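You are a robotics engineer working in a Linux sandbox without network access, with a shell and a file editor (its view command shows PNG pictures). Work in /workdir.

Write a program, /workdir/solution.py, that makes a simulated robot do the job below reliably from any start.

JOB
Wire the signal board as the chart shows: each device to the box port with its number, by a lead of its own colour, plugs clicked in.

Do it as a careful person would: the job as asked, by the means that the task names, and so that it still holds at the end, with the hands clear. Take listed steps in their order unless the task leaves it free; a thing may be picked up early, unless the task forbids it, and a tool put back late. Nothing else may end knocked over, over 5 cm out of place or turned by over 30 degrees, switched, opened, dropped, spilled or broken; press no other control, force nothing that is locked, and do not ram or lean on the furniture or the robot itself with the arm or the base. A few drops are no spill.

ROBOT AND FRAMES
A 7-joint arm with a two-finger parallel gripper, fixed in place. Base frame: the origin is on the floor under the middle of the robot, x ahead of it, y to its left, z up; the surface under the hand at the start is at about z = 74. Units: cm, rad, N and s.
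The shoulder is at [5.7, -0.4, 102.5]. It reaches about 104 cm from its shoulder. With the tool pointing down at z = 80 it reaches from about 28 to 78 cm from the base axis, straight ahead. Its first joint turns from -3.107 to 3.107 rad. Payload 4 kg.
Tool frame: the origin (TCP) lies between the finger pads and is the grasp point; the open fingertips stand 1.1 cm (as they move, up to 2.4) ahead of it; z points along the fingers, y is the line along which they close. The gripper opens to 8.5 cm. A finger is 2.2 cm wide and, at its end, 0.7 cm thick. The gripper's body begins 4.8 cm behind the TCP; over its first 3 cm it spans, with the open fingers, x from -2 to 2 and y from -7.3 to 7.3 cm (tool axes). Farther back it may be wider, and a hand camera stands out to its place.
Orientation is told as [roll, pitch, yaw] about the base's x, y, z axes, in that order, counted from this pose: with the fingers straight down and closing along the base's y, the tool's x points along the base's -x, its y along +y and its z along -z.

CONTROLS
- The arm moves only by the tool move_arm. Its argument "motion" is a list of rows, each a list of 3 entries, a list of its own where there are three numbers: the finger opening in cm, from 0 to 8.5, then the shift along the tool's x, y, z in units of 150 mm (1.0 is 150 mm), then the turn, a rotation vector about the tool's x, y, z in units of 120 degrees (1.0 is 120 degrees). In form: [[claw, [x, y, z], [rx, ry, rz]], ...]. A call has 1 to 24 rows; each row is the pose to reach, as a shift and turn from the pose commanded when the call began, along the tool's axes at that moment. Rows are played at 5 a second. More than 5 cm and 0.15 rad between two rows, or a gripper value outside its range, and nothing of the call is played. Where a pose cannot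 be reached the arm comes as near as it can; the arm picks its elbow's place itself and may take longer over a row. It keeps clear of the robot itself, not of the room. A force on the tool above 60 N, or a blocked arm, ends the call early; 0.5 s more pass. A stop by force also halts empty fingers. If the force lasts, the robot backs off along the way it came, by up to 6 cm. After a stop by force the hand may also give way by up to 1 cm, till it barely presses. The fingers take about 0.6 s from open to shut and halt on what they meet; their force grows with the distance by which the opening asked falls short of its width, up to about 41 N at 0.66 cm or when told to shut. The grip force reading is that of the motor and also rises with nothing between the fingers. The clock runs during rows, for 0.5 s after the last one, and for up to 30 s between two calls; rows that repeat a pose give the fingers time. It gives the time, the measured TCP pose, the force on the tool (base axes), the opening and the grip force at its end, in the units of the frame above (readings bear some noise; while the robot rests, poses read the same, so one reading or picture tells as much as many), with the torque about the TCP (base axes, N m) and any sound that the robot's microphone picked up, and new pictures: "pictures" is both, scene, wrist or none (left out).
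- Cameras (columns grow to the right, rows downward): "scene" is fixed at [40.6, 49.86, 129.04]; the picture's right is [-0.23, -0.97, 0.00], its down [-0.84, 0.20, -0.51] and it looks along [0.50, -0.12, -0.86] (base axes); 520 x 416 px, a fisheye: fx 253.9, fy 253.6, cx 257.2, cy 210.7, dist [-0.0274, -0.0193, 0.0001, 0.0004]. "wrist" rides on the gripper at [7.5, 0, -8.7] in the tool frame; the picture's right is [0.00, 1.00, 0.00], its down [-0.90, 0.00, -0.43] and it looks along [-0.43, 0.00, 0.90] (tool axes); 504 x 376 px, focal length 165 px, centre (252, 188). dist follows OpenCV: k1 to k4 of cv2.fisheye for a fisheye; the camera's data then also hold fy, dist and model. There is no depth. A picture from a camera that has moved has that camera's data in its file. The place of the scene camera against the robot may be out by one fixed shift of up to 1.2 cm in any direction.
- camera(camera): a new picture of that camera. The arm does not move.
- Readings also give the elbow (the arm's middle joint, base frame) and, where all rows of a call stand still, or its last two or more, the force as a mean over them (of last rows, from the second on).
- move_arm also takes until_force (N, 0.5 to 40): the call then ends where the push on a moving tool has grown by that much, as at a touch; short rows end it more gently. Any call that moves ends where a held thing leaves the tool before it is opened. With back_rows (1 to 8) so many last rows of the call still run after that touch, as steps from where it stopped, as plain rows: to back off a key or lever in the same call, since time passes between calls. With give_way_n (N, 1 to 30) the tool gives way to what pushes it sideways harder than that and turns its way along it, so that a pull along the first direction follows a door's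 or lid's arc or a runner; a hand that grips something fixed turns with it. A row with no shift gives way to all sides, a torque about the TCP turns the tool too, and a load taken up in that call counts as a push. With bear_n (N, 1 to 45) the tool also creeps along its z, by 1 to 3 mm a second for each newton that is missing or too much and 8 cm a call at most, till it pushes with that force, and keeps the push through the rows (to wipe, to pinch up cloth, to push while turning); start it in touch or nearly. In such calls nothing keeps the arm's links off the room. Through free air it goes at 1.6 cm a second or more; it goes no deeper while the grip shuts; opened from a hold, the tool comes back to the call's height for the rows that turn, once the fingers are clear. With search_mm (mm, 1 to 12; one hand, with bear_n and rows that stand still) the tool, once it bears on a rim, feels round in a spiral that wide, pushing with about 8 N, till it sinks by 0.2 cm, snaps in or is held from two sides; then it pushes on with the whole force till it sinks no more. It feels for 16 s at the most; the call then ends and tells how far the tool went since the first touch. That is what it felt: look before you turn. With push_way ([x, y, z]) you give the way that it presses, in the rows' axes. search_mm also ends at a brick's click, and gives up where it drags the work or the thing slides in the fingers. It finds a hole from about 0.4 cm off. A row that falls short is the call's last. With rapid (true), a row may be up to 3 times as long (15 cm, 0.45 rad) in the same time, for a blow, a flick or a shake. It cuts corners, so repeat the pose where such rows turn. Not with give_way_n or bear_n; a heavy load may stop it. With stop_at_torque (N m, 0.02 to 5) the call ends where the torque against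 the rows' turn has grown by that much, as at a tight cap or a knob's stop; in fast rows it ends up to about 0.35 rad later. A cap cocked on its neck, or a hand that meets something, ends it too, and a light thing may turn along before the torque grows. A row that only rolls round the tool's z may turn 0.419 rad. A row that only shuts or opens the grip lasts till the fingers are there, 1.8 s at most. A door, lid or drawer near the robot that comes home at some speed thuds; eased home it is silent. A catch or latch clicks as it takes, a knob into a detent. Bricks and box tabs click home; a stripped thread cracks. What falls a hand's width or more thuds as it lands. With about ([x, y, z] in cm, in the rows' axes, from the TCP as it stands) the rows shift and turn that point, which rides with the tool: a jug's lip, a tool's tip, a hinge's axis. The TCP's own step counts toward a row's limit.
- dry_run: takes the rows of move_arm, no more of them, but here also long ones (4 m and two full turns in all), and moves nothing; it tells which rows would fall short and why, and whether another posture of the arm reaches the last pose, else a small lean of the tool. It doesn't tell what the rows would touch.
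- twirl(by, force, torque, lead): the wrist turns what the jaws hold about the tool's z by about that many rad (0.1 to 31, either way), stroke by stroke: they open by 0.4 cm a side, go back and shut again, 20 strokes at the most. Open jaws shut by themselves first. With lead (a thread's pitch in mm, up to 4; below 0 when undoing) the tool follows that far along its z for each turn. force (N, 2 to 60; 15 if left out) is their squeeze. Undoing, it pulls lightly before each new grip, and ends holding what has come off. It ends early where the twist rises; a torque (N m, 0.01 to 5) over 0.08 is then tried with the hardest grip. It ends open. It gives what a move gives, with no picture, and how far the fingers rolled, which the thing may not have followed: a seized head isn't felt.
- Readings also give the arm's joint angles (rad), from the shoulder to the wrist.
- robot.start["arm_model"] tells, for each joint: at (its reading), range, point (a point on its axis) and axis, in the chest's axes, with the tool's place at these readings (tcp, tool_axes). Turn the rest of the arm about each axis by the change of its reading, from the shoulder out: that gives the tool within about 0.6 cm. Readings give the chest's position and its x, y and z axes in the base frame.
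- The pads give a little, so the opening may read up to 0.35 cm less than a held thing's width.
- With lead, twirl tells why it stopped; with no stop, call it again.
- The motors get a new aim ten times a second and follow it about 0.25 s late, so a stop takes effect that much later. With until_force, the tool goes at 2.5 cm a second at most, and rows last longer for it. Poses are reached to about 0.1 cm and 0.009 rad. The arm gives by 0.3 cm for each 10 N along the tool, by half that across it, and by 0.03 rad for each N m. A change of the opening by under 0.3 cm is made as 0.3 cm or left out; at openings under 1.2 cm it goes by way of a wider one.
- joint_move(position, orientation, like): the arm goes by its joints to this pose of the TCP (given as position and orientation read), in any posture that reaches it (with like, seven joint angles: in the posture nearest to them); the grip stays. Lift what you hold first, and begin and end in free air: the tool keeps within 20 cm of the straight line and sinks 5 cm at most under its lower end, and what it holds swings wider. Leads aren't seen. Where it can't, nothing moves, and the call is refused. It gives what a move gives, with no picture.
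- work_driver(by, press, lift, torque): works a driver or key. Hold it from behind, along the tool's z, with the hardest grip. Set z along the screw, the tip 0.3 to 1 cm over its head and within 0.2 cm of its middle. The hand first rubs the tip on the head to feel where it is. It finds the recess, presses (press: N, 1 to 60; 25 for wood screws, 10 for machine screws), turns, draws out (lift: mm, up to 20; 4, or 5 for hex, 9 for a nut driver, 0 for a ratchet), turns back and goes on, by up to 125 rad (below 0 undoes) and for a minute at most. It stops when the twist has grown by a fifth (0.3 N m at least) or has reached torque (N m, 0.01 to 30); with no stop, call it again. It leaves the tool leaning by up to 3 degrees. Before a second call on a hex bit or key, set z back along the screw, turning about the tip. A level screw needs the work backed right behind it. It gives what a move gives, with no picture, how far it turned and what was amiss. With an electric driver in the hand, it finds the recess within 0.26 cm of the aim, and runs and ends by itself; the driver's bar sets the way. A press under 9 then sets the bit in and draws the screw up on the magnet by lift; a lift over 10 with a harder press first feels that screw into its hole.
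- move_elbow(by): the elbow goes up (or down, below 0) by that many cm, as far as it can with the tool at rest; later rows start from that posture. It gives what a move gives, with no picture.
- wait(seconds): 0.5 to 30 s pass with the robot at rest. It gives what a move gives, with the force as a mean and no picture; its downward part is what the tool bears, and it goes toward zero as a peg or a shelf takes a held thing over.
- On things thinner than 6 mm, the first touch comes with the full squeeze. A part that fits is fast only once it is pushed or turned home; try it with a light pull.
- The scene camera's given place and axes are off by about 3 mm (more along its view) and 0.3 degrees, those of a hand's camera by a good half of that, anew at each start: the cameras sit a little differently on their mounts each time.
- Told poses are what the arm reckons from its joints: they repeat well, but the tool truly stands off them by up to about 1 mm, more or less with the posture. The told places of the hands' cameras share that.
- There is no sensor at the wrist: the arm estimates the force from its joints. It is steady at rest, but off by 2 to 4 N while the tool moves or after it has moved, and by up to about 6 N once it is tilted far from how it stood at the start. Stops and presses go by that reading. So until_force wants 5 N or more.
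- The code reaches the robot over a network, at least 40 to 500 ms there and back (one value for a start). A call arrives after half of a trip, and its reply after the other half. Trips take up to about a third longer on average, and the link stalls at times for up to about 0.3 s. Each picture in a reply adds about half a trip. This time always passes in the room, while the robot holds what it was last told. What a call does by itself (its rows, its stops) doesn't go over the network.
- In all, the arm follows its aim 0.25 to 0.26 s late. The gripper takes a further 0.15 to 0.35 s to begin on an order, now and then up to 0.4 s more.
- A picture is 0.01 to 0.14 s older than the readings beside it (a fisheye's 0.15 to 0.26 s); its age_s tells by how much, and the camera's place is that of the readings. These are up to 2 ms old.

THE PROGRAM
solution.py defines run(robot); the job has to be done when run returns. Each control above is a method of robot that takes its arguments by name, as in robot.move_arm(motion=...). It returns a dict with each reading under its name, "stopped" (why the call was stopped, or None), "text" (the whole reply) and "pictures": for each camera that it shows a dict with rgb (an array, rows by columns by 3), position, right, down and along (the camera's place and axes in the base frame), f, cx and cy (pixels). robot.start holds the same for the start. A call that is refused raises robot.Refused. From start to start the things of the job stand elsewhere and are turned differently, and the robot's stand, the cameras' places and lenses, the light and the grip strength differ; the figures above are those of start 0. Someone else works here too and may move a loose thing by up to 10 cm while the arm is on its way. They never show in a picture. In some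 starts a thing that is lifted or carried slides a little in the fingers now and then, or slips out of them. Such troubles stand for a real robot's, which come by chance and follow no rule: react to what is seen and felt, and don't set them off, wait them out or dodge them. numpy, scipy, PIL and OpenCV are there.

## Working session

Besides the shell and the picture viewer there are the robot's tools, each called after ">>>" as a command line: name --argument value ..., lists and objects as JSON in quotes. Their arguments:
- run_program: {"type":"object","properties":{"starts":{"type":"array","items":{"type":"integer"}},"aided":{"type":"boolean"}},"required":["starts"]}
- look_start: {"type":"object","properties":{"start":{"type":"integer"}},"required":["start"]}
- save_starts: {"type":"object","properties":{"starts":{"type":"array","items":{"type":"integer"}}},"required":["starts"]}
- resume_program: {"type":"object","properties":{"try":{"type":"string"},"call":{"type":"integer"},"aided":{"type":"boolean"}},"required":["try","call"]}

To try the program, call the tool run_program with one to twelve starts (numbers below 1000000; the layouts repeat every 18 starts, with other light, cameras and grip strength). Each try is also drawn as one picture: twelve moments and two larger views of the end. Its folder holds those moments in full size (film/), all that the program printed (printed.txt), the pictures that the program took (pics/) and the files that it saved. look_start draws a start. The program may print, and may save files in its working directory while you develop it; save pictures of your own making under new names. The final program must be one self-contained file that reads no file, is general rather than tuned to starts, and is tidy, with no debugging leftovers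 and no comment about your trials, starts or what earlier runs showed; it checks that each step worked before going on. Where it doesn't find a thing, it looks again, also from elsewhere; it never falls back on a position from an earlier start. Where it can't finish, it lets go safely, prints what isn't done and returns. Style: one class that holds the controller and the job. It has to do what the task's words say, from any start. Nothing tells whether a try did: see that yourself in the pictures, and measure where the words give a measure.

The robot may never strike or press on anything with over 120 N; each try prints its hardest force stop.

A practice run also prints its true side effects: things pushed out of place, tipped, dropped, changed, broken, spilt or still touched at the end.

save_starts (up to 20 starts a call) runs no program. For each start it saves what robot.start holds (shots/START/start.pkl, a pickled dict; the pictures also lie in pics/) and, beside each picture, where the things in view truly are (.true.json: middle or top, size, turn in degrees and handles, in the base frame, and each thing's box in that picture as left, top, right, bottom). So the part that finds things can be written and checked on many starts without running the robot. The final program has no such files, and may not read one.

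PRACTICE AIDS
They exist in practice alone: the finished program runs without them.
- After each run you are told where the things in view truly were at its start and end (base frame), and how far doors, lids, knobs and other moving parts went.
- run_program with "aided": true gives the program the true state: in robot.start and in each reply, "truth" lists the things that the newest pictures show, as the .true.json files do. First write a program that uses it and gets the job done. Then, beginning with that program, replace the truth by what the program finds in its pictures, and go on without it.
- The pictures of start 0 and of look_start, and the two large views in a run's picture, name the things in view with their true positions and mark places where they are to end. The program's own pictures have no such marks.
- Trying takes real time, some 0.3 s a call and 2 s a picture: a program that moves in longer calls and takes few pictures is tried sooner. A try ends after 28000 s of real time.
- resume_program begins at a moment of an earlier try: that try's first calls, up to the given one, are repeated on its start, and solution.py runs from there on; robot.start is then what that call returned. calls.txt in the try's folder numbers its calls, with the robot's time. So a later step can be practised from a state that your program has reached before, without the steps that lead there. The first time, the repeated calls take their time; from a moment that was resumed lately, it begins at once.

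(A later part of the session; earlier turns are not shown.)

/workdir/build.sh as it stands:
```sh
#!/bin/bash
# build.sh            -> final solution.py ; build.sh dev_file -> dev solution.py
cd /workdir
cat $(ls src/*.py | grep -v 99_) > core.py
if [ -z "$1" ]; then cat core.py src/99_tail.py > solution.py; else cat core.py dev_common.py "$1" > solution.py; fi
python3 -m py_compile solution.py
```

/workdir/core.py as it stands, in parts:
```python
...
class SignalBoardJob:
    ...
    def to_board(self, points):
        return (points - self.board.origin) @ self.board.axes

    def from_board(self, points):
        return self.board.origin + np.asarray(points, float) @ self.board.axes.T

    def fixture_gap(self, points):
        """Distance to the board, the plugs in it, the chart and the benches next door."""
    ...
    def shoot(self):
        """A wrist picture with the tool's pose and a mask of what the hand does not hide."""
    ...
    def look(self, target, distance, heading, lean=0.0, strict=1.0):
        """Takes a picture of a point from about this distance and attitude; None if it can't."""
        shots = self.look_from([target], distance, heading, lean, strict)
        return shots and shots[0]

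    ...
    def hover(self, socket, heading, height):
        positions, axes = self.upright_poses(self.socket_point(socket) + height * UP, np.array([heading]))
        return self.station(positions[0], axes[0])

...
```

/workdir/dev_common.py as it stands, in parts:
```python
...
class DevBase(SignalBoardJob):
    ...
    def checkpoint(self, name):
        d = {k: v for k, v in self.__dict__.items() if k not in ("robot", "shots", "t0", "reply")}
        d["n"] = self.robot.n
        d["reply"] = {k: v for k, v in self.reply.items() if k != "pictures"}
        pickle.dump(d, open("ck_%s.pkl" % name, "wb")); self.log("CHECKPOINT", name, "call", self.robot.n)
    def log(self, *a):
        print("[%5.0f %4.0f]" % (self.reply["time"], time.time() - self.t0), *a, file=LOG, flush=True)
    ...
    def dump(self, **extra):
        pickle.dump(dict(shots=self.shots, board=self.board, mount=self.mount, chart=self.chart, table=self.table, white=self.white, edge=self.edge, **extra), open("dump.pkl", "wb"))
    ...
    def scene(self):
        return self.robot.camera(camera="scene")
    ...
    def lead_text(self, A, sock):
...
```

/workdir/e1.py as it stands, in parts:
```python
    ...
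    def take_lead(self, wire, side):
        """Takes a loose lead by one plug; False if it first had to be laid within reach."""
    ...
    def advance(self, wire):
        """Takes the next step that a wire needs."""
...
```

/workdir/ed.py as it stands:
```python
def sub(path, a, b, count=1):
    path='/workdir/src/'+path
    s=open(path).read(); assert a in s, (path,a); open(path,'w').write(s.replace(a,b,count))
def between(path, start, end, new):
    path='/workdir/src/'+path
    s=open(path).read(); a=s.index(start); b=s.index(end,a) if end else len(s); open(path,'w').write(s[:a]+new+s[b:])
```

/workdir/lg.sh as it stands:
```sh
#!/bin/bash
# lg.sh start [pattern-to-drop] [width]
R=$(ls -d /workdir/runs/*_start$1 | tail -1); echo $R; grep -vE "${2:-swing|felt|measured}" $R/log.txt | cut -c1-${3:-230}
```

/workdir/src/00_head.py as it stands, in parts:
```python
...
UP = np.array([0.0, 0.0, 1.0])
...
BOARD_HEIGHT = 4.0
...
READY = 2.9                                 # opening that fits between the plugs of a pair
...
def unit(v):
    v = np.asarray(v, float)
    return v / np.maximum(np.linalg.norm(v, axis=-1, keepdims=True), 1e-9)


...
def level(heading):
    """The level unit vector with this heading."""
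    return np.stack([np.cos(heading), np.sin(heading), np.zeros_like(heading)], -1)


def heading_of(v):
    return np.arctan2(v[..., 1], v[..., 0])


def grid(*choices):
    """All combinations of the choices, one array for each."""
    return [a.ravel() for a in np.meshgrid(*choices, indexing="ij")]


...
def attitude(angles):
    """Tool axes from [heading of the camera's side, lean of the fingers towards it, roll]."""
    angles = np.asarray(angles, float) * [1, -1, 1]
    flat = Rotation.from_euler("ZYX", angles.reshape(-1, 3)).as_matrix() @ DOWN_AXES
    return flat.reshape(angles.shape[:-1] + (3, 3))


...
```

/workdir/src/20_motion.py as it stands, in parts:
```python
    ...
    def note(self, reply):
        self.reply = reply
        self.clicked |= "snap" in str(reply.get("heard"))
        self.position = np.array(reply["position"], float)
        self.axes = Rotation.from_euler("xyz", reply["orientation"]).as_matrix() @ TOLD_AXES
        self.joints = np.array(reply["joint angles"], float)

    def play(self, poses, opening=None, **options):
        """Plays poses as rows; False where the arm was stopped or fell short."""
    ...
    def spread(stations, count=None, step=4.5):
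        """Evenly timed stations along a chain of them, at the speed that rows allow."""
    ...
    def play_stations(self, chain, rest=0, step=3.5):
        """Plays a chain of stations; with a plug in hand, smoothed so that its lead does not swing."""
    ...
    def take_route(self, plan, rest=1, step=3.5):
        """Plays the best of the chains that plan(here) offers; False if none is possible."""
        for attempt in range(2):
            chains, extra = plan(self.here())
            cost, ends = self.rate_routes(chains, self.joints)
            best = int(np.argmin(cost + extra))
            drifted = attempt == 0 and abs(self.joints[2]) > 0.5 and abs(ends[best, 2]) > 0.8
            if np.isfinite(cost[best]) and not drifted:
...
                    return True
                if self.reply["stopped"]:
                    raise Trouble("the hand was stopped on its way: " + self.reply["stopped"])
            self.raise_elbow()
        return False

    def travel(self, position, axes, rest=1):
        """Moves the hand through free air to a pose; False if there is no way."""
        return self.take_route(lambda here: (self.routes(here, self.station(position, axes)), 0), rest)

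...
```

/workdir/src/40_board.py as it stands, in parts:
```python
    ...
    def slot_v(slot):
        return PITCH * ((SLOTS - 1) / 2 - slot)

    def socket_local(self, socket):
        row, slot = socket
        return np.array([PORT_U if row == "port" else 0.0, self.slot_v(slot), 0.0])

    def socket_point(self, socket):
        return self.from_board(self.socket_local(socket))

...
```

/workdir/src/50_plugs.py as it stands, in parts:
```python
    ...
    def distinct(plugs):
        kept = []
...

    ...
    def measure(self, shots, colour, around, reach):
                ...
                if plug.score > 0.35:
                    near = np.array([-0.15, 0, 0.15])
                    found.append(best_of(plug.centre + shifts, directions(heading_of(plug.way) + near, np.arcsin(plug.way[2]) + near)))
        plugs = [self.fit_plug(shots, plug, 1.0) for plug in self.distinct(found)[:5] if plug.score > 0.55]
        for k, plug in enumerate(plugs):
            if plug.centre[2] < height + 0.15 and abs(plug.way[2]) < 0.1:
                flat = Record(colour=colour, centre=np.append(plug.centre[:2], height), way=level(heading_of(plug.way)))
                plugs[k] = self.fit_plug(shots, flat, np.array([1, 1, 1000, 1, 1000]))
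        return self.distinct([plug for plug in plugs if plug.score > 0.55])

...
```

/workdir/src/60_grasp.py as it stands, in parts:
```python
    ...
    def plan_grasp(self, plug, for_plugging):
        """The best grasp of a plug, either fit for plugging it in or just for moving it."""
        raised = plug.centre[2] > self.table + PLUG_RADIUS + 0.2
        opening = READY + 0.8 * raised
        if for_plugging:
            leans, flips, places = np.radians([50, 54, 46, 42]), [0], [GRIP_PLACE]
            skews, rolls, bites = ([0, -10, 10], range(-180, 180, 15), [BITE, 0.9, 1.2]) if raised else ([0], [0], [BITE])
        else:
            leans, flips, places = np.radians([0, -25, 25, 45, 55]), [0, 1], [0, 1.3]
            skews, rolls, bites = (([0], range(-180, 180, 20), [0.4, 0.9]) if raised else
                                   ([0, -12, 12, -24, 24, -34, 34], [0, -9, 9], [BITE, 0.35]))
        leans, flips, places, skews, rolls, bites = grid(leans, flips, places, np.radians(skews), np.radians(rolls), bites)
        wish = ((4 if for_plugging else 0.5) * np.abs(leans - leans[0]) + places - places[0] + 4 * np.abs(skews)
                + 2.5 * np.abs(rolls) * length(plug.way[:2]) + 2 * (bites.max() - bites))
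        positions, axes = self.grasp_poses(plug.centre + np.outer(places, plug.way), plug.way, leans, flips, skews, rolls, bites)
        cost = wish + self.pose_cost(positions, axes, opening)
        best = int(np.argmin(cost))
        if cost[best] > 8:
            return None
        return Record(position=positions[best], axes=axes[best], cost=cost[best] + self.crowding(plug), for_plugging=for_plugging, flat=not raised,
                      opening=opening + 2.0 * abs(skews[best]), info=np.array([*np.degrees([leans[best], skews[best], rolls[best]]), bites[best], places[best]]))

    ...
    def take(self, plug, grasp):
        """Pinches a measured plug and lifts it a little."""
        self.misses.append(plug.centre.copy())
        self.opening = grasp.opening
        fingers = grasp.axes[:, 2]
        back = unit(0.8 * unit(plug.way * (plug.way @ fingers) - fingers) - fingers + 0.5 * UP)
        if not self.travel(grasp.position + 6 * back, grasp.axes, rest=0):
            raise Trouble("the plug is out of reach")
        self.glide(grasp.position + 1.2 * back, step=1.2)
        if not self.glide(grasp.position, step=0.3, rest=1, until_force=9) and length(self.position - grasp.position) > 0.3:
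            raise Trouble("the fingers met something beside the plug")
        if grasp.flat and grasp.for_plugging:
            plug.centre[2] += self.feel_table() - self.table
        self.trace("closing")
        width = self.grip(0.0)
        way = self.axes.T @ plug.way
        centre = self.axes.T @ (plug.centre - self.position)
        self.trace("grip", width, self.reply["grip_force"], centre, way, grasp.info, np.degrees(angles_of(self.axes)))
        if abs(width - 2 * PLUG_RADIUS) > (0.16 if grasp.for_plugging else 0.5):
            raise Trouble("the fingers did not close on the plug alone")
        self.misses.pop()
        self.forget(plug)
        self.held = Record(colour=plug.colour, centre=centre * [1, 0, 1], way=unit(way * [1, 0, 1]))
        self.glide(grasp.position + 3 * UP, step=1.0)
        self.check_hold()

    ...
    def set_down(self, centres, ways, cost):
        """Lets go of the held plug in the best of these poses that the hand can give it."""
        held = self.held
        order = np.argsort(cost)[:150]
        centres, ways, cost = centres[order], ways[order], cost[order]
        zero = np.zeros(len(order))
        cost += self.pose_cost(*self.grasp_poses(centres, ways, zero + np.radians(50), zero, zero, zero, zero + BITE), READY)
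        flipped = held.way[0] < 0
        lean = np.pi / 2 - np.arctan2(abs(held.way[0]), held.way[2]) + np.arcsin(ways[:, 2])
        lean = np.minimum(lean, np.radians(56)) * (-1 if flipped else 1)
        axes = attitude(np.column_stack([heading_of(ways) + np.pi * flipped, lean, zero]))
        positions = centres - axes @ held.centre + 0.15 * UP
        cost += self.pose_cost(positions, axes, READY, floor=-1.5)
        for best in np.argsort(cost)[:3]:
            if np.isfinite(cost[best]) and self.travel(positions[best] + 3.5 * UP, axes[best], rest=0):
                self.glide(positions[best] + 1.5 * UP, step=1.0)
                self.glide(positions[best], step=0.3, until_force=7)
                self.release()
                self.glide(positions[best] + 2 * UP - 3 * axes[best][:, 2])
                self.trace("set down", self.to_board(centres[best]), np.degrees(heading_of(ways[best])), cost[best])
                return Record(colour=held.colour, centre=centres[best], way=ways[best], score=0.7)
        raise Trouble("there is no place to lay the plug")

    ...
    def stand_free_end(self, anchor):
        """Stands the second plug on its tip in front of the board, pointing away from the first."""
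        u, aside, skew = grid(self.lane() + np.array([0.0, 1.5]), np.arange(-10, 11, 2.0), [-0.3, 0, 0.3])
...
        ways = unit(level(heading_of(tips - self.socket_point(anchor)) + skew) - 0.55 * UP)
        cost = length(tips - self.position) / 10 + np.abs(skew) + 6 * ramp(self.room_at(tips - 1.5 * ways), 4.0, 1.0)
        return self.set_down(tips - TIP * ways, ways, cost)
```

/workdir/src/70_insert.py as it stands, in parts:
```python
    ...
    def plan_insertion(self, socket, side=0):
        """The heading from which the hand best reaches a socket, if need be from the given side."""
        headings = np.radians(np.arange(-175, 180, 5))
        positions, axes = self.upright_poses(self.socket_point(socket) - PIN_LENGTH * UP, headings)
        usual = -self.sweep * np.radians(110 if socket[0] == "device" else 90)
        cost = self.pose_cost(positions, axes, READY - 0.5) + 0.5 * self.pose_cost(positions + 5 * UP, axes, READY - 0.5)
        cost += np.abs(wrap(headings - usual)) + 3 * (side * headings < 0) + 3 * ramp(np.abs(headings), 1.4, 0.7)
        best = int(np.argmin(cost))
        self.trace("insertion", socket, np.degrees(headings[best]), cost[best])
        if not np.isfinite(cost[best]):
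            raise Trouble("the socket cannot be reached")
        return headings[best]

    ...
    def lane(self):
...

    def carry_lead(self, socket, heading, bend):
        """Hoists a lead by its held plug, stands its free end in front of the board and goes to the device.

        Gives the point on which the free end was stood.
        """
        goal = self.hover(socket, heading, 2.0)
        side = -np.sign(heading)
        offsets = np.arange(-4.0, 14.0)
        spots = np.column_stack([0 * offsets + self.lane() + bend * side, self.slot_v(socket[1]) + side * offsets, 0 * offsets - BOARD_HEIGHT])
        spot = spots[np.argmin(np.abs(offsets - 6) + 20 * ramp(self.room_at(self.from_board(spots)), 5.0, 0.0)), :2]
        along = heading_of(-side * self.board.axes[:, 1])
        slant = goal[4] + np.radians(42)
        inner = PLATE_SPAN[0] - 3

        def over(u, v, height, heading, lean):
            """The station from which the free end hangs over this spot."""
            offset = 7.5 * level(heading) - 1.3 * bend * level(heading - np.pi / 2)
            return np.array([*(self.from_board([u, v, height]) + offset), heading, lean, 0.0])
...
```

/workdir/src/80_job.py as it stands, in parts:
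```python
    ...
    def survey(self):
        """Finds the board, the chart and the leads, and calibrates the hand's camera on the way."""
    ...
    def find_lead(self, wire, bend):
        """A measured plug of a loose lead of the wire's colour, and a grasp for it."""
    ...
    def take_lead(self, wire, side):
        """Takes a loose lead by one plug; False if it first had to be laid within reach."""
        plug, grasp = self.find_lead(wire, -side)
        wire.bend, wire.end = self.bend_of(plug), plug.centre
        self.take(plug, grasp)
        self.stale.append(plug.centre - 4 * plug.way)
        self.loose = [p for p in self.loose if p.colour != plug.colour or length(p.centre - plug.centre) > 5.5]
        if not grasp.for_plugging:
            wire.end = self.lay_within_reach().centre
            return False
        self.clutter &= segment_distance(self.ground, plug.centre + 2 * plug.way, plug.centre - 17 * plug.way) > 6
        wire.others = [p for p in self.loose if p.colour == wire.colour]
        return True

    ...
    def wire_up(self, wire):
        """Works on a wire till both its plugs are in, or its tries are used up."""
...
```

View /workdir/v/s.png

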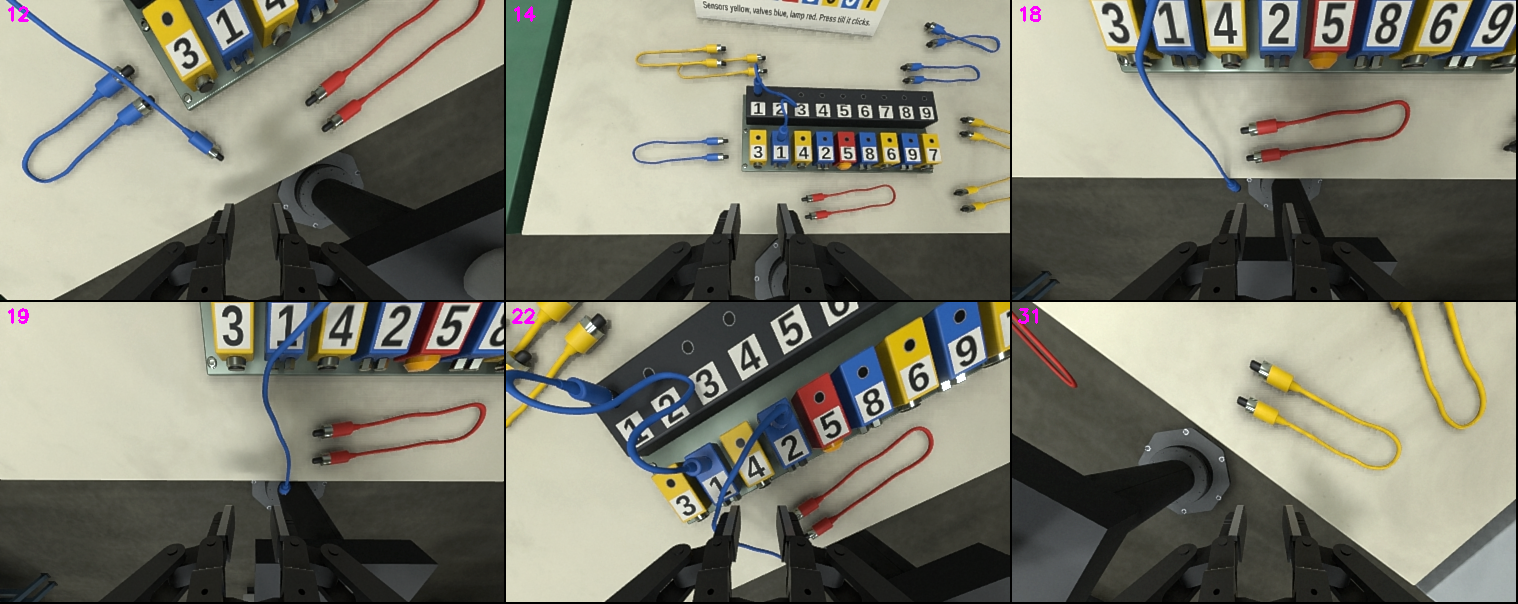

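```bash
cd /workdir; cat > d_l.py <<'EOF'
TRIALS = [(3, -10.9, 6, 11, True), (3, -10.9, 6, 11, False), (3, -10, 0, 11, False), (3, -10, -4, 11, False), (3, -10, 12, 11, False), (3, -9, 6, 11, False), (3, -10.9, 6, 15, False),
          (2, -10.9, 6, 11, False), (2, -10, 0, 11, False), (2, -9, 3, 15, False), (3, -9, 3, 15, False), (3, -9, 10, 15, False)]
class Dev(DevBase):
    def state(self, socket):
        self.scene(); A = self.position + self.axes @ self.held.centre
        txt = self.lead_text(A, socket)
        if txt[0] != "B": self.shoot(); txt = self.lead_text(A, socket)
        return "A(%.0f %.0f %.0f) " % tuple(self.to_board(A) - self.socket_local(socket) + [0, 0, 4]) + txt
    def carry_lead(self, socket, heading, bend):
        self.checkpoint("held")
        side = -np.sign(heading); along = heading_of(-side * self.board.axes[:, 1])
        goal = self.hover(socket, heading, 1.0); slant = goal[4] + np.radians(42)
        self.log("bend*side", bend * side, "heading", np.degrees(heading))
        def over(u, v, height, heading, lean):
            offset = 7.5 * level(heading) - 1.3 * bend * level(heading - np.pi / 2)
            return np.array([*(self.from_board([u, v, height]) + offset), heading, lean, 0.0])
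        v0 = self.slot_v(socket[1])
        here = self.here()
        self.play_stations([here, np.array([*here[:2], self.table + 20, here[3], 0.3, 0]), over(-10, 30, 30, along, slant)])
        for slot, u, dv, h, traced in TRIALS:
            socket = ("device", slot); v0 = self.slot_v(slot); goal = self.hover(socket, heading, 1.0)
            v = v0 + side * dv
            top = over(u, v, 29, along, slant)
            self.play_stations([self.here(), top]); self.note(self.robot.wait(seconds=3))
            chain = [top, over(u, v, h, along, goal[4]), goal + [0, 0, 3.5, 0, 0, 0], goal]
            if traced:
                st = self.spread(chain, step=1.5)[0]
                for k in range(0, len(st), 3):
                    self.play(list(zip(st[k:k + 3, :3], attitude(st[k:k + 3, 3:])))); self.log("   ", self.robot.n, self.state(socket))
            else:
                self.play_stations(chain, 2, 1.5)
            self.log("T%d %5.1f %3d %d" % (slot, u, side * dv, h), self.state(socket))
            self.note(self.robot.wait(seconds=8)); self.log("          later", self.state(socket))
            self.play_stations([goal, goal + [0, 0, 5, 0, 0, 0], over(-8, v0 + side * 6, 29, along, slant)])
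        raise SystemExit
def run(robot):
    j = Dev(robot, "/workdir/runs/029_start0/ck_w1.pkl")
    try:
        j.advance(j.wires[1])
    except SystemExit: pass
    except Exception:
        j.log(traceback.format_exc()[-300:])
    j.dump()
EOF
./build.sh d_l.py
```

```text
(no output)
```

>>> resume_program --try "029_start0" --call 78 --aided true

```text
start 0: the program ran to its end; ended at 495 s after 126 calls; force stops 0; side effects: sb blue3 lead b is still touched; picture: runs/030_start0/film.png
truly, at the start (base frame, cm): yellow lead middle [69.1, 34.3, 74.3]; yellow plug middle [68.3, 24.2, 74.8], turned 111.0 degrees; yellow plug middle [71.7, 24.6, 74.8], turned 153.0 degrees; blue lead middle [43.0, 41.1, 74.3]; blue plug middle [38.2, 32.3, 74.8], turned 28.0 degrees; blue plug middle [41.4, 31.2, 74.8], turned 133.0 degrees; yellow lead middle [71.3, 43.4, 74.5]; yellow plug middle [70.0, 33.3, 74.8], turned -7.0 degrees; yellow plug middle [73.7, 33.5, 74.8], turned 5.0 degrees; blue lead middle [49.6, 42.2, 74.3]; blue plug middle [48.5, 32.2, 74.8], turned 50.0 degrees; blue plug middle [51.8, 32.4, 74.8], turned 155.0 degrees; red lead middle [40.3, 2.4, 74.3]; red plug middle [37.0, 12.0, 74.8], turned -144.0 degrees; red plug middle [40.4, 12.5, 74.8], turned -17.0 degrees; blue lead middle [70.0, -22.1, 74.3]
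truly, at the end (base frame, cm): yellow lead middle [69.1, 34.3, 74.3]; yellow plug middle [68.3, 24.2, 74.8], turned 111.0 degrees; yellow plug middle [71.7, 24.6, 74.8], turned 153.0 degrees; blue lead middle [56.7, 20.3, 82.0]; blue plug middle [60.3, 23.9, 79.6], turned -130.0 degrees; blue plug middle [51.2, 19.6, 79.6], turned -102.0 degrees; yellow lead middle [71.3, 43.4, 74.5]; yellow plug middle [70.0, 33.3, 74.8], turned -7.0 degrees; yellow plug middle [73.7, 33.5, 74.8], turned 5.0 degrees; blue lead middle [44.5, 17.6, 96.7]; blue plug middle [41.8, 19.1, 80.4], turned 122.0 degrees; blue plug middle [44.4, 9.9, 104.8], turned -82.0 degrees; red lead middle [40.3, 2.4, 74.3]; red plug middle [37.0, 12.0, 74.8], turned -69.0 degrees; red plug middle [40.5, 12.6, 74.8], turned -39.0 degrees; blue lead middle [70.0, -22.1, 74.3]
```

```bash
cd /workdir; ./lg.sh 0 "swing|measured|insertion|closing|hanging|grip" 170; cat sc.py; ls runs/030_start0/pics | grep scene.png | head -20 | tr '\n' ' '
```

```text
/workdir/runs/030_start0
[  169    4] chosen blue [ 0.59 25.83 -3.2 ] -90.0 True 1.0 #0
[  189   16] CHECKPOINT held call 91
[  189   16] bend*side 1.0 heading -110.0
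[  200   28]     95 A(-10 -1 27) B( -9.6  -0.6 26.7 h -90 p-57) via (-7 9 20)(-12 7 6)
[  201   31]     97 A(-10 -0 22) B(-19.1   7.2  1.9 h-173 p-69) via (-10 1 26)(-11 9 15)
[  203   33]     99 A(-10 -0 18) B(-17.3   6.8  2.1 h-153 p-64) via (-9 11 17)(-10 12 15)
[  204   35]     101 A(-10 0 14) B(-17.3   6.7  2.1 h-141 p-60) via (-9 11 17)(-10 13 15)
[  206   37]     103 A(-6 0 13) B(-16.6   6.7  2.0 h-156 p-45) via (-5 11 14)(-7 12 12)
[  207   39]     105 A(-1 0 12) B(-15.5   6.6  1.6 h-169 p-26) via (-1 10 11)(-3 11 9)
[  208   42]     107 A(0 -0 9) B( -9.0   6.7  1.7 h-157 p-24) via (5 10 11)(3 12 9)
[  209   43]     109 A(-0 -0 8) B( -9.0   6.7  1.7 h-160 p-27) via (5 10 11)(3 12 9)
[  209   44] T3 -10.9   6 11 A(-0 -0 8) B( -9.0   6.7  1.7 h-160 p-27) via (5 10 11)(3 12 9)
[  218   49]           later A(-0 0 8) B( -9.0   6.7  1.7 h-160 p-27) via (5 10 11)(3 12 9)
[  234   65] T3 -10.9   6 11 A(-0 -0 8) B( -9.1   6.2  1.7 h-154 p-25) via (4 11 11)(3 12 9)
[  243   70]           later A(-0 -0 8) B( -9.1   6.2  1.7 h-154 p-25) via (4 11 11)(3 12 9)
[  259   85] T3 -10.0   0 11 A(-0 -0 8) B( -7.6   1.2  1.6 h-122 p-26) via (2 11 11)(0 12 9)
[  268   89]           later A(-0 -0 8) B( -7.6   1.2  1.6 h-122 p-26) via (2 11 11)(0 12 9)
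[  285  108] T3 -10.0  -4 11 A(-0 -0 8) unseen
[  294  114]           later A(-0 -0 8) unseen
[  310  140] T3 -10.0  12 11 A(-0 -0 8) B( -8.9   9.8  1.4 h-172 p-21) via (6 10 10)(5 12 8)
[  319  146]           later A(-0 -0 8) B( -8.9   9.8  1.4 h-172 p-21) via (6 10 10)(5 12 8)
[  335  162] T3  -9.0   6 11 A(-0 -0 8) B( -7.7   6.7  1.9 h-152 p-33) via (5 10 12)(4 12 10)
[  344  168]           later A(-0 -0 8) B( -7.7   6.7  1.9 h-152 p-33) via (5 10 12)(4 12 10)
[  359  184] T3 -10.9   6 15 A(-0 -0 8) B( -9.3   5.9  1.6 h-151 p-25) via (4 11 10)(3 12 9)
[  368  189]           later A(-0 -0 8) B( -9.3   5.9  1.6 h-151 p-25) via (4 11 10)(3 12 9)
[  385  212] T2 -10.9   6 11 A(-0 -0 8) B( -9.1   6.7  1.7 h-157 p-24) via (5 11 11)(3 12 9)
[  393  218]           later A(-0 -0 8) B( -9.1   6.7  1.7 h-157 p-24) via (5 11 11)(3 12 9)
[  410  241] T2 -10.0   0 11 A(-0 -0 8) B( -9.0   2.4  1.4 h-136 p-21) via (3 11 10)(1 12 8)
[  418  248]           later A(-0 -0 8) B( -9.0   2.4  1.4 h-136 p-21) via (3 11 10)(1 12 8)
[  434  274] T2  -9.0   3 15 A(-0 -0 8) B( -7.9   4.1  1.7 h-135 p-27) via (4 11 11)(2 12 9)
[  443  279]           later A(-0 -0 8) B( -7.9   4.1  1.7 h-135 p-27) via (4 11 11)(2 12 9)
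[  459  305] T3  -9.0   3 15 A(-0 -0 8) B( -7.2   2.6  1.6 h-124 p-25) via (3 11 11)(2 12 9)
[  468  315]           later A(-0 -0 8) B( -7.2   2.6  1.6 h-124 p-25) via (3 11 11)(2 12 9)
[  483  342] T3  -9.0  10 15 A(-0 -0 8) B( -7.3   9.9  1.4 h-172 p-20) via (7 10 10)(6 11 8)
[  492  349]           later A(-0 -0 8) B( -7.3   9.9  1.4 h-172 p-21) via (7 10 10)(6 11 8)
import cv2,numpy as np,glob,sys
d=sorted(glob.glob('/workdir/runs/*'+sys.argv[1]))[-1]
fs=sorted(glob.glob(d+'/pics/*_scene.png'))
a,b=int(sys.argv[2]),int(sys.argv[3]); cols=int(sys.argv[4]); k=float(sys.argv[5])
box=[int(x) for x in sys.argv[6:10]] or [170,360,260,480]
ims=[cv2.imread(f)[box[0]:box[1],box[2]:box[3]] for f in fs[a:b]]
while len(ims)%cols: ims.append(ims[0]*0)
im=np.vstack([np.hstack(ims[i:i+cols]) for i in range(0,len(ims),cols)])
cv2.imwrite('/workdir/v/f.png',cv2.resize(im,None,fx=k,fy=k,interpolation=cv2.INTER_CUBIC))
122_scene.png 124_scene.png 126_scene.png 128_scene.png 130_scene.png 132_scene.png 134_scene.png 136_scene.png 137_scene.png 139_scene.png 146_scene.png 148_scene.png 155_scene.png 157_scene.png 164_scene.png 167_scene.png 175_scene.png 177_scene.png 183_scene.png 185_scene.png 
```

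```bash
cd /workdir; cat > d_x.py <<'EOF'
class Dev(DevBase):
    def play(self, poses, opening=None, **o):
        p0 = self.position
        ok = super().play(poses, opening, **o)
        self.log("play", len(poses), o, ok, self.position, poses[-1][0], self.reply["ft_force"], self.joints, (self.reply["stopped"] or "")[:150])
        return ok
def run(robot):
    j = Dev(robot, "/workdir/runs/029_start0/ck_w2.pkl")
    try:
        j.take_lead(j.wires[2], 1)
    except Exception:
        j.log(traceback.format_exc()[-300:])
    j.dump()
EOF
./build.sh d_x.py
```

```text
(no output)
```

>>> resume_program --try "029_start0" --call 245 --aided true

```text
start 0: the program ran to its end; ended at 520 s after 13 calls; force stops 0; side effects: sb yellow8 lead b is still touched; picture: runs/031_start0/film.png
truly, at the start (base frame, cm): yellow lead middle [69.1, 34.3, 74.3]; yellow plug middle [68.3, 24.2, 74.8], turned 111.0 degrees; yellow plug middle [71.7, 24.6, 74.8], turned 153.0 degrees; blue lead middle [43.0, 41.1, 74.3]; blue plug middle [38.2, 32.3, 74.8], turned 28.0 degrees; blue plug middle [41.4, 31.2, 74.8], turned 133.0 degrees; yellow lead middle [71.3, 43.4, 74.5]; yellow plug middle [70.0, 33.3, 74.8], turned -7.0 degrees; yellow plug middle [73.7, 33.5, 74.8], turned 5.0 degrees; blue lead middle [49.6, 42.2, 74.3]; blue plug middle [48.5, 32.2, 74.8], turned 50.0 degrees; blue plug middle [51.8, 32.4, 74.8], turned 155.0 degrees; red lead middle [40.3, 2.4, 74.3]; red plug middle [37.0, 12.0, 74.8], turned -144.0 degrees; red plug middle [40.4, 12.5, 74.8], turned -17.0 degrees; blue lead middle [70.0, -22.1, 74.3]
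truly, at the end (base frame, cm): yellow lead middle [69.1, 34.3, 74.3]; yellow plug middle [68.3, 24.2, 74.8], turned 111.0 degrees; yellow plug middle [71.7, 24.6, 74.8], turned 153.0 degrees; blue lead middle [43.8, 25.8, 74.6]; blue plug middle [49.1, 39.9, 74.8], turned -45.0 degrees; blue plug middle [42.9, 18.6, 74.8], turned 134.0 degrees; yellow lead middle [71.3, 43.4, 74.5]; yellow plug middle [70.0, 33.3, 74.8], turned -7.0 degrees; yellow plug middle [73.7, 33.5, 74.8], turned 5.0 degrees; blue lead middle [54.8, 15.1, 82.4]; blue plug middle [45.1, 18.1, 76.9], turned 48.0 degrees; blue plug middle [54.1, 18.9, 77.1], turned 52.0 degrees; red lead middle [31.8, 5.4, 73.6]; red plug middle [35.6, 15.0, 74.8], turned 149.0 degrees; red plug middle [39.3, 12.0, 74.8], turned 141.0 degrees; blue lead middle [70.0, -22.1, 74.3]
```

```bash
cd /workdir; ./lg.sh 0 "swing|measured|insertion|closing|hanging|grip" 330 | tail -9; ./lg.sh 4 "swing|measured|insertion|closing|hanging|grip|PECKS|elbow" 150
```

```text
[  504    6] play 16 {} True [ 38.1  -24.52  81.73] [ 38.26 -24.82  81.3 ] [-1.3, 1.4, 2.5] [-1.03  0.56 -0.34  2.03  0.04  0.51  1.36] 
[  506    7] play 4 {} True [ 31.16 -25.69  81.82] [ 31.37 -26.04  81.3 ] [-1.0, 2.0, 0.8] [-1.24  0.52 -0.39  2.15  0.04  0.47  1.52] 
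[  510   11] play 10 {} True [ 42.55 -22.82  82.63] [ 42.7  -23.15  82.15] [-1.1, 1.0, 1.9] [-1.13  1.18 -0.7   1.16  0.11  1.6   2.33] 
[  512   12] play 4 {} True [ 42.15 -21.32  77.98] [ 42.3  -21.43  77.69] [-0.9, 0.5, 2.8] [-1.12  1.24 -0.69  1.22  0.14  1.5   2.35] 
[  514   13] play 6 {'until_force': 9} True [ 42.08 -20.87  76.89] [ 42.2  -21.    76.57] [-0.3, -1.5, 4.4] [-1.12  1.25 -0.68  1.23  0.14  1.47  2.35] 
[  516   14] play 8 {'until_force': 5.5} True [ 42.09 -20.92  76.41] [ 42.2  -21.    75.97] [0.3, -0.5, 5.3] [-1.12  1.26 -0.68  1.23  0.14  1.46  2.36] 
[  517   15] play 1 {} True [ 42.05 -20.92  76.79] [ 42.2  -21.    76.49] [-1.0, 0.0, 1.4] [-1.12  1.25 -0.68  1.23  0.14  1.47  2.35] 
[  519   16] play 3 {} True [ 42.06 -20.91  76.77] [ 42.2  -21.    76.49] [-1.5, 0.4, 2.0] [-1.12  1.25 -0.68  1.23  0.14  1.47  2.35] 
[  520   17] play 4 {} True [ 42.07 -20.8   79.87] [ 42.2  -21.    79.57] [-2.0, 1.1, 0.7] [-1.13  1.2  -0.7   1.24  0.12  1.5   2.33] 
/workdir/runs/029_start4
[   59   47] survey [46.26  7.   78.05] 18
[   59   47] CHECKPOINT w0 call 26
[   59   47] chosen blue [-11.22  17.27  -3.2 ] -90.0 True 1.0 #9
[  106   98] PUSH True -0.52/5 -1.11/9 [ 0.   -0.04] [0. 0.] #11
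[  118  109] FREE END [-10.9  18.6] (array([-9.63, 21.24,  1.41]), array([-168.15,  -24.4 ]), True) | L(1 20 8) P(-10.1 21.2 1.3 t69) P(-0.1 12.6 5.6 
[  176  192] PUSH True -0.47/7 -0.59/17 -0.64/19 -0.67/19 -0.67/20 -0.71/19 -0.71/19 -1.11/19 [0.01 0.1 ] [0.   0.13] #13
[  185  203] CHECKPOINT w1 call 82
[  189  207] chosen blue [ 5.77 26.08 -3.2 ] -90.0 True 1.0 #15
[  241  274] PUSH True -0.55/11 -0.69/17 -1.10/10 [-0.02  0.01] [0. 0.] #17
[  292  320] FREE END [-10.9  14.2] (array([0.1 , 4.63, 5.3 ]), array([144.22, -19.37]), True) | L(5 13 8) P(9.0 16.9 5.6 t3) P(-0.1 12.6 5.6 t0) L(-7
[  349  391] PUSH False -0.67/10 -0.72/17 -0.74/21 -0.74/21 -0.74/21 -0.75/23 -0.75/23 -0.76/24 -0.76/24 -0.78/27 [ 0.06 -0.01] [0. 0.] #31
[  351  393] TROUBLE the plug did not click in #31
[  369  417] set down [-9.65 10.68 -2.11] 146.07 5.47 #31
[  380  427] FREE END [-9.65 10.68] (array([-8.05, 11.99,  2.34]), array([-141.29,  -10.19]), True) | L(5 13 8) P(9.0 16.9 5.6 t2) P(-0.1 12.6 5.6 t0)
[  489  554] pecks -0.23 [0.01, 0.01, 0.0, -0.01, -0.0, -0.02, 0.0, -0.03, -0.01, 0.01, 0.0, 0.0, -0.02, -0.01, -0.01, -0.0, -0.01, -0.01, -0.01, -0.0
[  489  554] TROUBLE the pin did not find the socket #33
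[  508  577] set down [-10.19  10.09  -2.11] 128.88 7.13 #33
[  530  597] FREE END [-10.19  10.09] (array([ 7.47, 16.19,  7.12]), array([-168.33,   16.65]), False) | L(5 13 8) P(9.0 16.8 5.6 t2) P(-0.1 12.6 5.6 
[  543  604] TROUBLE the fingers did not close on the plug alone #39
[  587  640] FREE END [ 7.47 16.19] (array([ 0.51, -2.97,  5.74]), array([ 6.57, 25.49]), False) | L(6 13 8) P(9.1 16.8 5.6 t3) P(-0.1 12.6 5.6 t1) L(
[  596  645] TROUBLE the fingers did not close on the plug alone #51
[  656  692] FREE END [ 0.51 -2.97] None | L(6 13 8) P(-0.1 12.6 5.6 t1) L(-3 8 5) P(14.6 -19.6 0.8 t90) P(18.0 -19.6 0.8 t90) #69
[  667  698] TROUBLE the fingers did not close on the plug alone #69
[  677  704] FREE END [ 0.51 -2.97] (array([  1.06, -11.35,   5.71]), array([-1.07, 15.35]), True) | L(6 13 8) P(9.1 16.8 5.6 t3) P(-0.1 12.6 5.6 t1) 
[  691  711] TROUBLE the fingers did not close on the plug alone #71
[  779  755] FREE END [  1.06 -11.35] None | L(6 13 8) P(9.1 16.8 5.6 t3) P(-0.1 12.6 5.6 t1) L(-3 8 5) P(-8.1 2.8 1.3 t71) P(-6.6 10.8 1.2 t71) #71
[  782  756] TROUBLE the plug is out of reach #71
[  867  795] FREE END [  1.06 -11.35] None | L(6 13 8) P(9.1 16.8 5.6 t3) P(-0.1 12.6 5.6 t1) L(-3 8 5) P(-8.1 2.8 1.3 t71) P(-6.6 10.8 1.2 t71) #71
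[  870  796] TROUBLE the plug is out of reach #71
[  870  796] GAVE UP
```

```bash
cd /workdir; grep -h measured runs/029_start*/log.txt | sed 's/.*measured//' | tr -d '[]#' | awk '{k=($3>3.5)?"HIGH":"low"; s[k]=s[k] " " $6} END{for(k in s) print k, s[k]}' | fold -w 220; ./lg.sh 2 "swing|measured|insertion|closing|hanging|grip|PECKS|elbow" 130
```

```text
HIGH  0.63 0.56 0.58 0.56 0.61 0.65 0.59 0.57 0.68 0.57 0.55 0.56
low  0.97 1.0 0.56 0.99 0.86 0.78 0.88 0.91 0.88 0.88 0.87 0.89 0.86 0.9 0.86 0.89 0.85 0.87 0.87 0.9 0.85 0.98 0.92 0.89 0.83 0.96 0.97 0.83  0.85 0.83 0.77 0.84 0.83 0.94 0.84 0.87 0.82 0.85 0.81 0.97 0.98 0.99 0.76 0.
92 0.95 0.84 0.86 0.57 0.96 0.83 0.97 0.93 0.73 0.92 0.9 0.9 0.98 0.96 0.95 0.97 0.95 0.95 0.94 0.99 0.97 1.0 0.98 0.98 0.97 0.9 0.89 0.93 0.81 0.62 0.91 0.9 0.92 0.92 0.71 0.89 0.92 0.91 0.99 0.81 0.94 0.81 0.93 0.88 0.
96 0.95 0.92 0.92 0.75 0.94 0.93 0.85 0.95 0.9 0.83
/workdir/runs/029_start2
[   57   47] survey [51.21  1.98 78.02] 18
[   57   47] CHECKPOINT w0 call 26
[   57   48] chosen blue [-7.3  27.86 -3.2 ] -80.0 True 1.0 #9
[  109   99] PUSH True -0.50/6 -0.71/14 -1.09/13 [0.05 0.06] [0. 0.] #11
[  157  145] FREE END [-10.9  18.6] (array([-0.55,  4.91,  5.81]), array([-169.9 ,   20.95]), False) | L(-8 19 6) P(-20.3 19.6 -2.
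[  167  151] TROUBLE the fingers did not close on the plug alone #27
[  227  208] FREE END [-0.55  4.91] None | L(-8 19 6) P(-0.0 12.7 5.6 t3) #45
[  267  257] PUSH True -0.54/10 -0.70/16 -1.09/14 [-0.01  0.  ] [0. 0.] #45
[  279  267] FREE END [-10.9  18.6] (array([-11.72,  17.68,   0.8 ]), array([-154.84,   -0.  ]), True) | L(-1 20 5) P(-12.1 17.4 0
[  325  326] PUSH True -0.53/8 -0.69/15 -1.13/14 [ 0.01 -0.03] [0. 0.] #47
[  334  336] CHECKPOINT w1 call 171
[  338  340] chosen blue [-18.68  16.59  -3.2 ] -110.0 True 0 #49
[  349  348] chosen blue [ 5.47 25.14 -3.2 ] -90.0 True 1.0 #52
[  400  395] PUSH True -0.55/8 -1.10/9 [ 0.02 -0.03] [0. 0.] #54
[  421  414] FREE END [-10.9  10.2] (array([0.34, 5.16, 5.7 ]), array([16.2 , 16.68]), False) | L(6 15 7) P(9.1 16.8 5.6 t0) P(-0.
[  450  447] set down [-9.7   6.61 -2.11] 144.24 4.53 #60
[  458  461] FREE END [-9.7   6.61] (array([-10.55,   7.14,   1.26]), array([110.84, -10.57]), True) | L(6 15 7) P(-0.0 12.6 5.6 t
[  516  544] PUSH False -0.47/9 -0.64/16 -0.67/19 -0.66/2 -0.96/28 -0.96/28 -0.96/30 -0.96/28 -0.97/30 -0.99/30 [0.02 0.06] [0. 0.
[  518  547] TROUBLE the plug did not click in #62
[  536  574] set down [-9.4  13.15 -2.11] 157.15 3.2 #62
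[  544  583] FREE END [-9.4  13.15] (array([-9.92, 15.77,  1.54]), array([-51.73, -21.32]), True) | L(6 14 7) P(-0.0 12.6 5.6 t1) 
[  589  647] PUSH False -0.46/8 -0.55/15 -0.60/19 -0.63/20 -0.63/22 -0.67/21 -0.67/21 -0.72/21 -0.71/23 -0.75/26 [ 0.03 -0.06] [0.
[  591  650] TROUBLE the plug did not click in #64
[  609  679] set down [-9.7   6.61 -2.11] 144.24 5.45 #64
[  617  685] FREE END [-9.7   6.61] (array([-9.88,  5.87,  0.8 ]), array([135.01,  -0.  ]), False) | L(6 14 7) P(-0.0 12.6 5.6 t1)
[  626  693] TROUBLE the fingers met something beside the plug #66
[  636  702] FREE END [-9.88  5.87] (array([-8.91,  6.19,  0.8 ]), array([129.04,  -0.  ]), False) | L(6 14 7) L(-11 8 1) P(-7.4 1
[  657  725] set down [-8.83  9.98 -2.11] 125.25 6.78 #68
[  664  732] FREE END [-8.83  9.98] (array([-0.76, 12.46,  4.71]), array([-76.24, -35.86]), True) | L(6 14 7) P(-0.0 12.6 5.6 t1) 
[  712  793] PUSH False -1.04/11 -1.04/18 -1.04/20 -1.04/20 -1.04/20 -1.04/22 -1.04/22 -1.03/23 -1.04/25 -1.04/24 [0.04 0.01] [0. 
[  714  795] TROUBLE the plug did not click in #70
[  732  822] set down [-9.47  4.98 -2.11] 153.28 8.22 #70
[  740  829] FREE END [-9.47  4.98] (array([-8.97,  4.11,  1.5 ]), array([131.79, -26.39]), True) | L(-15 2 -3) P(-9.2 4.4 1.4 t65
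[  750  835] TROUBLE the fingers met something beside the plug #72
[  760  844] FREE END [-8.97  4.11] (array([-9.38,  4.18,  1.87]), array([127.69, -33.41]), True) | L(-15 2 -3) P(-9.6 4.4 1.7 t58
[  770  849] TROUBLE the fingers met something beside the plug #74
[  780  857] FREE END [-9.38  4.18] (array([-8.66, 10.57,  0.8 ]), array([126.75,  -0.  ]), False) | L(-15 2 -3) P(-9.6 4.4 1.6 t5
[  790  862] TROUBLE the fingers met something beside the plug #76
[  790  862] GAVE UP
```

```bash
cd /workdir; cat > e1.py <<'EOF'
from ed import *
sub('20_motion.py','''                if self.play_stations(chains[best], rest, step):
                    return True
''','''                if self.play_stations(chains[best], rest, step):
                    self.aim = (self.position, self.axes)
                    return True
''')
sub('60_grasp.py','self.travel(grasp.position + 6 * back, grasp.axes, rest=0)','self.travel(grasp.position + 6 * back, grasp.axes)')
sub('60_grasp.py','self.travel(positions[best] + 3.5 * UP, axes[best], rest=0)','self.travel(positions[best] + 3.5 * UP, axes[best])')
sub('50_plugs.py','return self.distinct([plug for plug in plugs if plug.score > 0.55])','return self.distinct([plug for plug in plugs if plug.score > 0.7 and self.fixture_gap(plug.centre) > 0.3])')
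sub('60_grasp.py','''        opening = READY + 0.8 * raised
''','''        opening = READY - 0.3 * raised
''')
sub('60_grasp.py','np.radians([50, 54, 46, 42]), [0]','np.radians([50, 54, 46, 42] + [38] * int(raised)), [0]')
sub('70_insert.py','''-self.sweep * np.radians(110 if socket[0] == "device" else 90)''','''-self.sweep * np.radians(90)''')
sub('70_insert.py','self.lane() + bend * side,','self.lane() + 1 + 2.7 * bend * side,')
sub('70_insert.py','np.abs(offsets - 6)','np.abs(offsets - 9)')
sub('80_job.py','self.find_lead(wire, -side)','self.find_lead(wire, side)')
between('60_grasp.py','        u, aside, skew = grid(self.lane()','        ways = unit(level(heading_of(tips','''        u, aside, skew = grid(self.lane() - np.array([1.0, 2.5]), np.arange(-10, 11, 2.0), [-0.3, 0, 0.3])
        tips = self.from_board(np.column_stack([u, self.slot_v(anchor[1]) + aside, 0 * u + 0.4 - BOARD_HEIGHT]))
''')
sub('60_grasp.py','''unit(level(heading_of(tips - self.socket_point(anchor)) + skew) - 0.55 * UP)''','''unit(level(heading_of(tips - self.socket_point(anchor)) + skew) - 0.37 * UP)''')
EOF
python3 e1.py; grep -n "side = " src/70_insert.py src/80_job.py; grep -n "bend" src/80_job.py | cut -c1-170
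cat > d_a.py <<'EOF'
class Dev(DevBase):
    colour = None
    def trace(self, *a):
        if a[0] == "FREE END" and self.robot.last.get("truth") is not None:
            a = a + ("|", self.lead_text(self.socket_point(self.wire.device) + 2.1 * UP, self.wire.device), "bend", self.wire.bend)
        super().trace(*a)
    def advance(self, wire):
        self.wire = wire; self.steps += 1
        if self.steps > 6: raise SystemExit
        super().advance(wire)
def run(robot):
    j = Dev(robot)
    try:
        j.survey(); j.log("survey", j.board.origin, len(j.loose))
        for k, w in enumerate(j.wires[:4]):
            j.steps = 0; j.checkpoint("w%d" % k); j.colour = w.colour
            if not j.wire_up(w): j.log("GAVE UP"); break
            j.look(j.from_board([3, j.slot_v(w.port[1]), 4]), 30, 0, 0.6)
    except SystemExit: j.log("STOPPED")
    except Exception:
        j.log(traceback.format_exc()[-900:])
    j.dump()
EOF
./build.sh d_a.py
```

```text
src/70_insert.py:36:        side = -np.sign(heading)
src/70_insert.py:52:            beside = u0 > inner and abs(v0) > PLATE_SPAN[2]
src/70_insert.py:53:            aside = np.sign(v0) * max(abs(v0), 30) if beside else v0
src/80_job.py:138:            side = np.sign(self.plan_insertion(wire.device))
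77:    def find_lead(self, wire, bend):
88:                                        lambda p: self.to_board(p.centre)[0] / 3 - 1.5 * bend * self.bend_of(p))
92:            self.trace("chosen", rough.colour, self.to_board(rough.centre), np.degrees(heading_of(rough.way)), grasp.for_plugging, self.bend_of(rough))
110:            return length(plug.centre - wire.end) / 4 + 6 * abs(self.bend_of(plug))
118:        wire.bend, wire.end = self.bend_of(plug), plug.centre
131:        wire.end = self.carry_lead(wire.device, heading, wire.bend)
```

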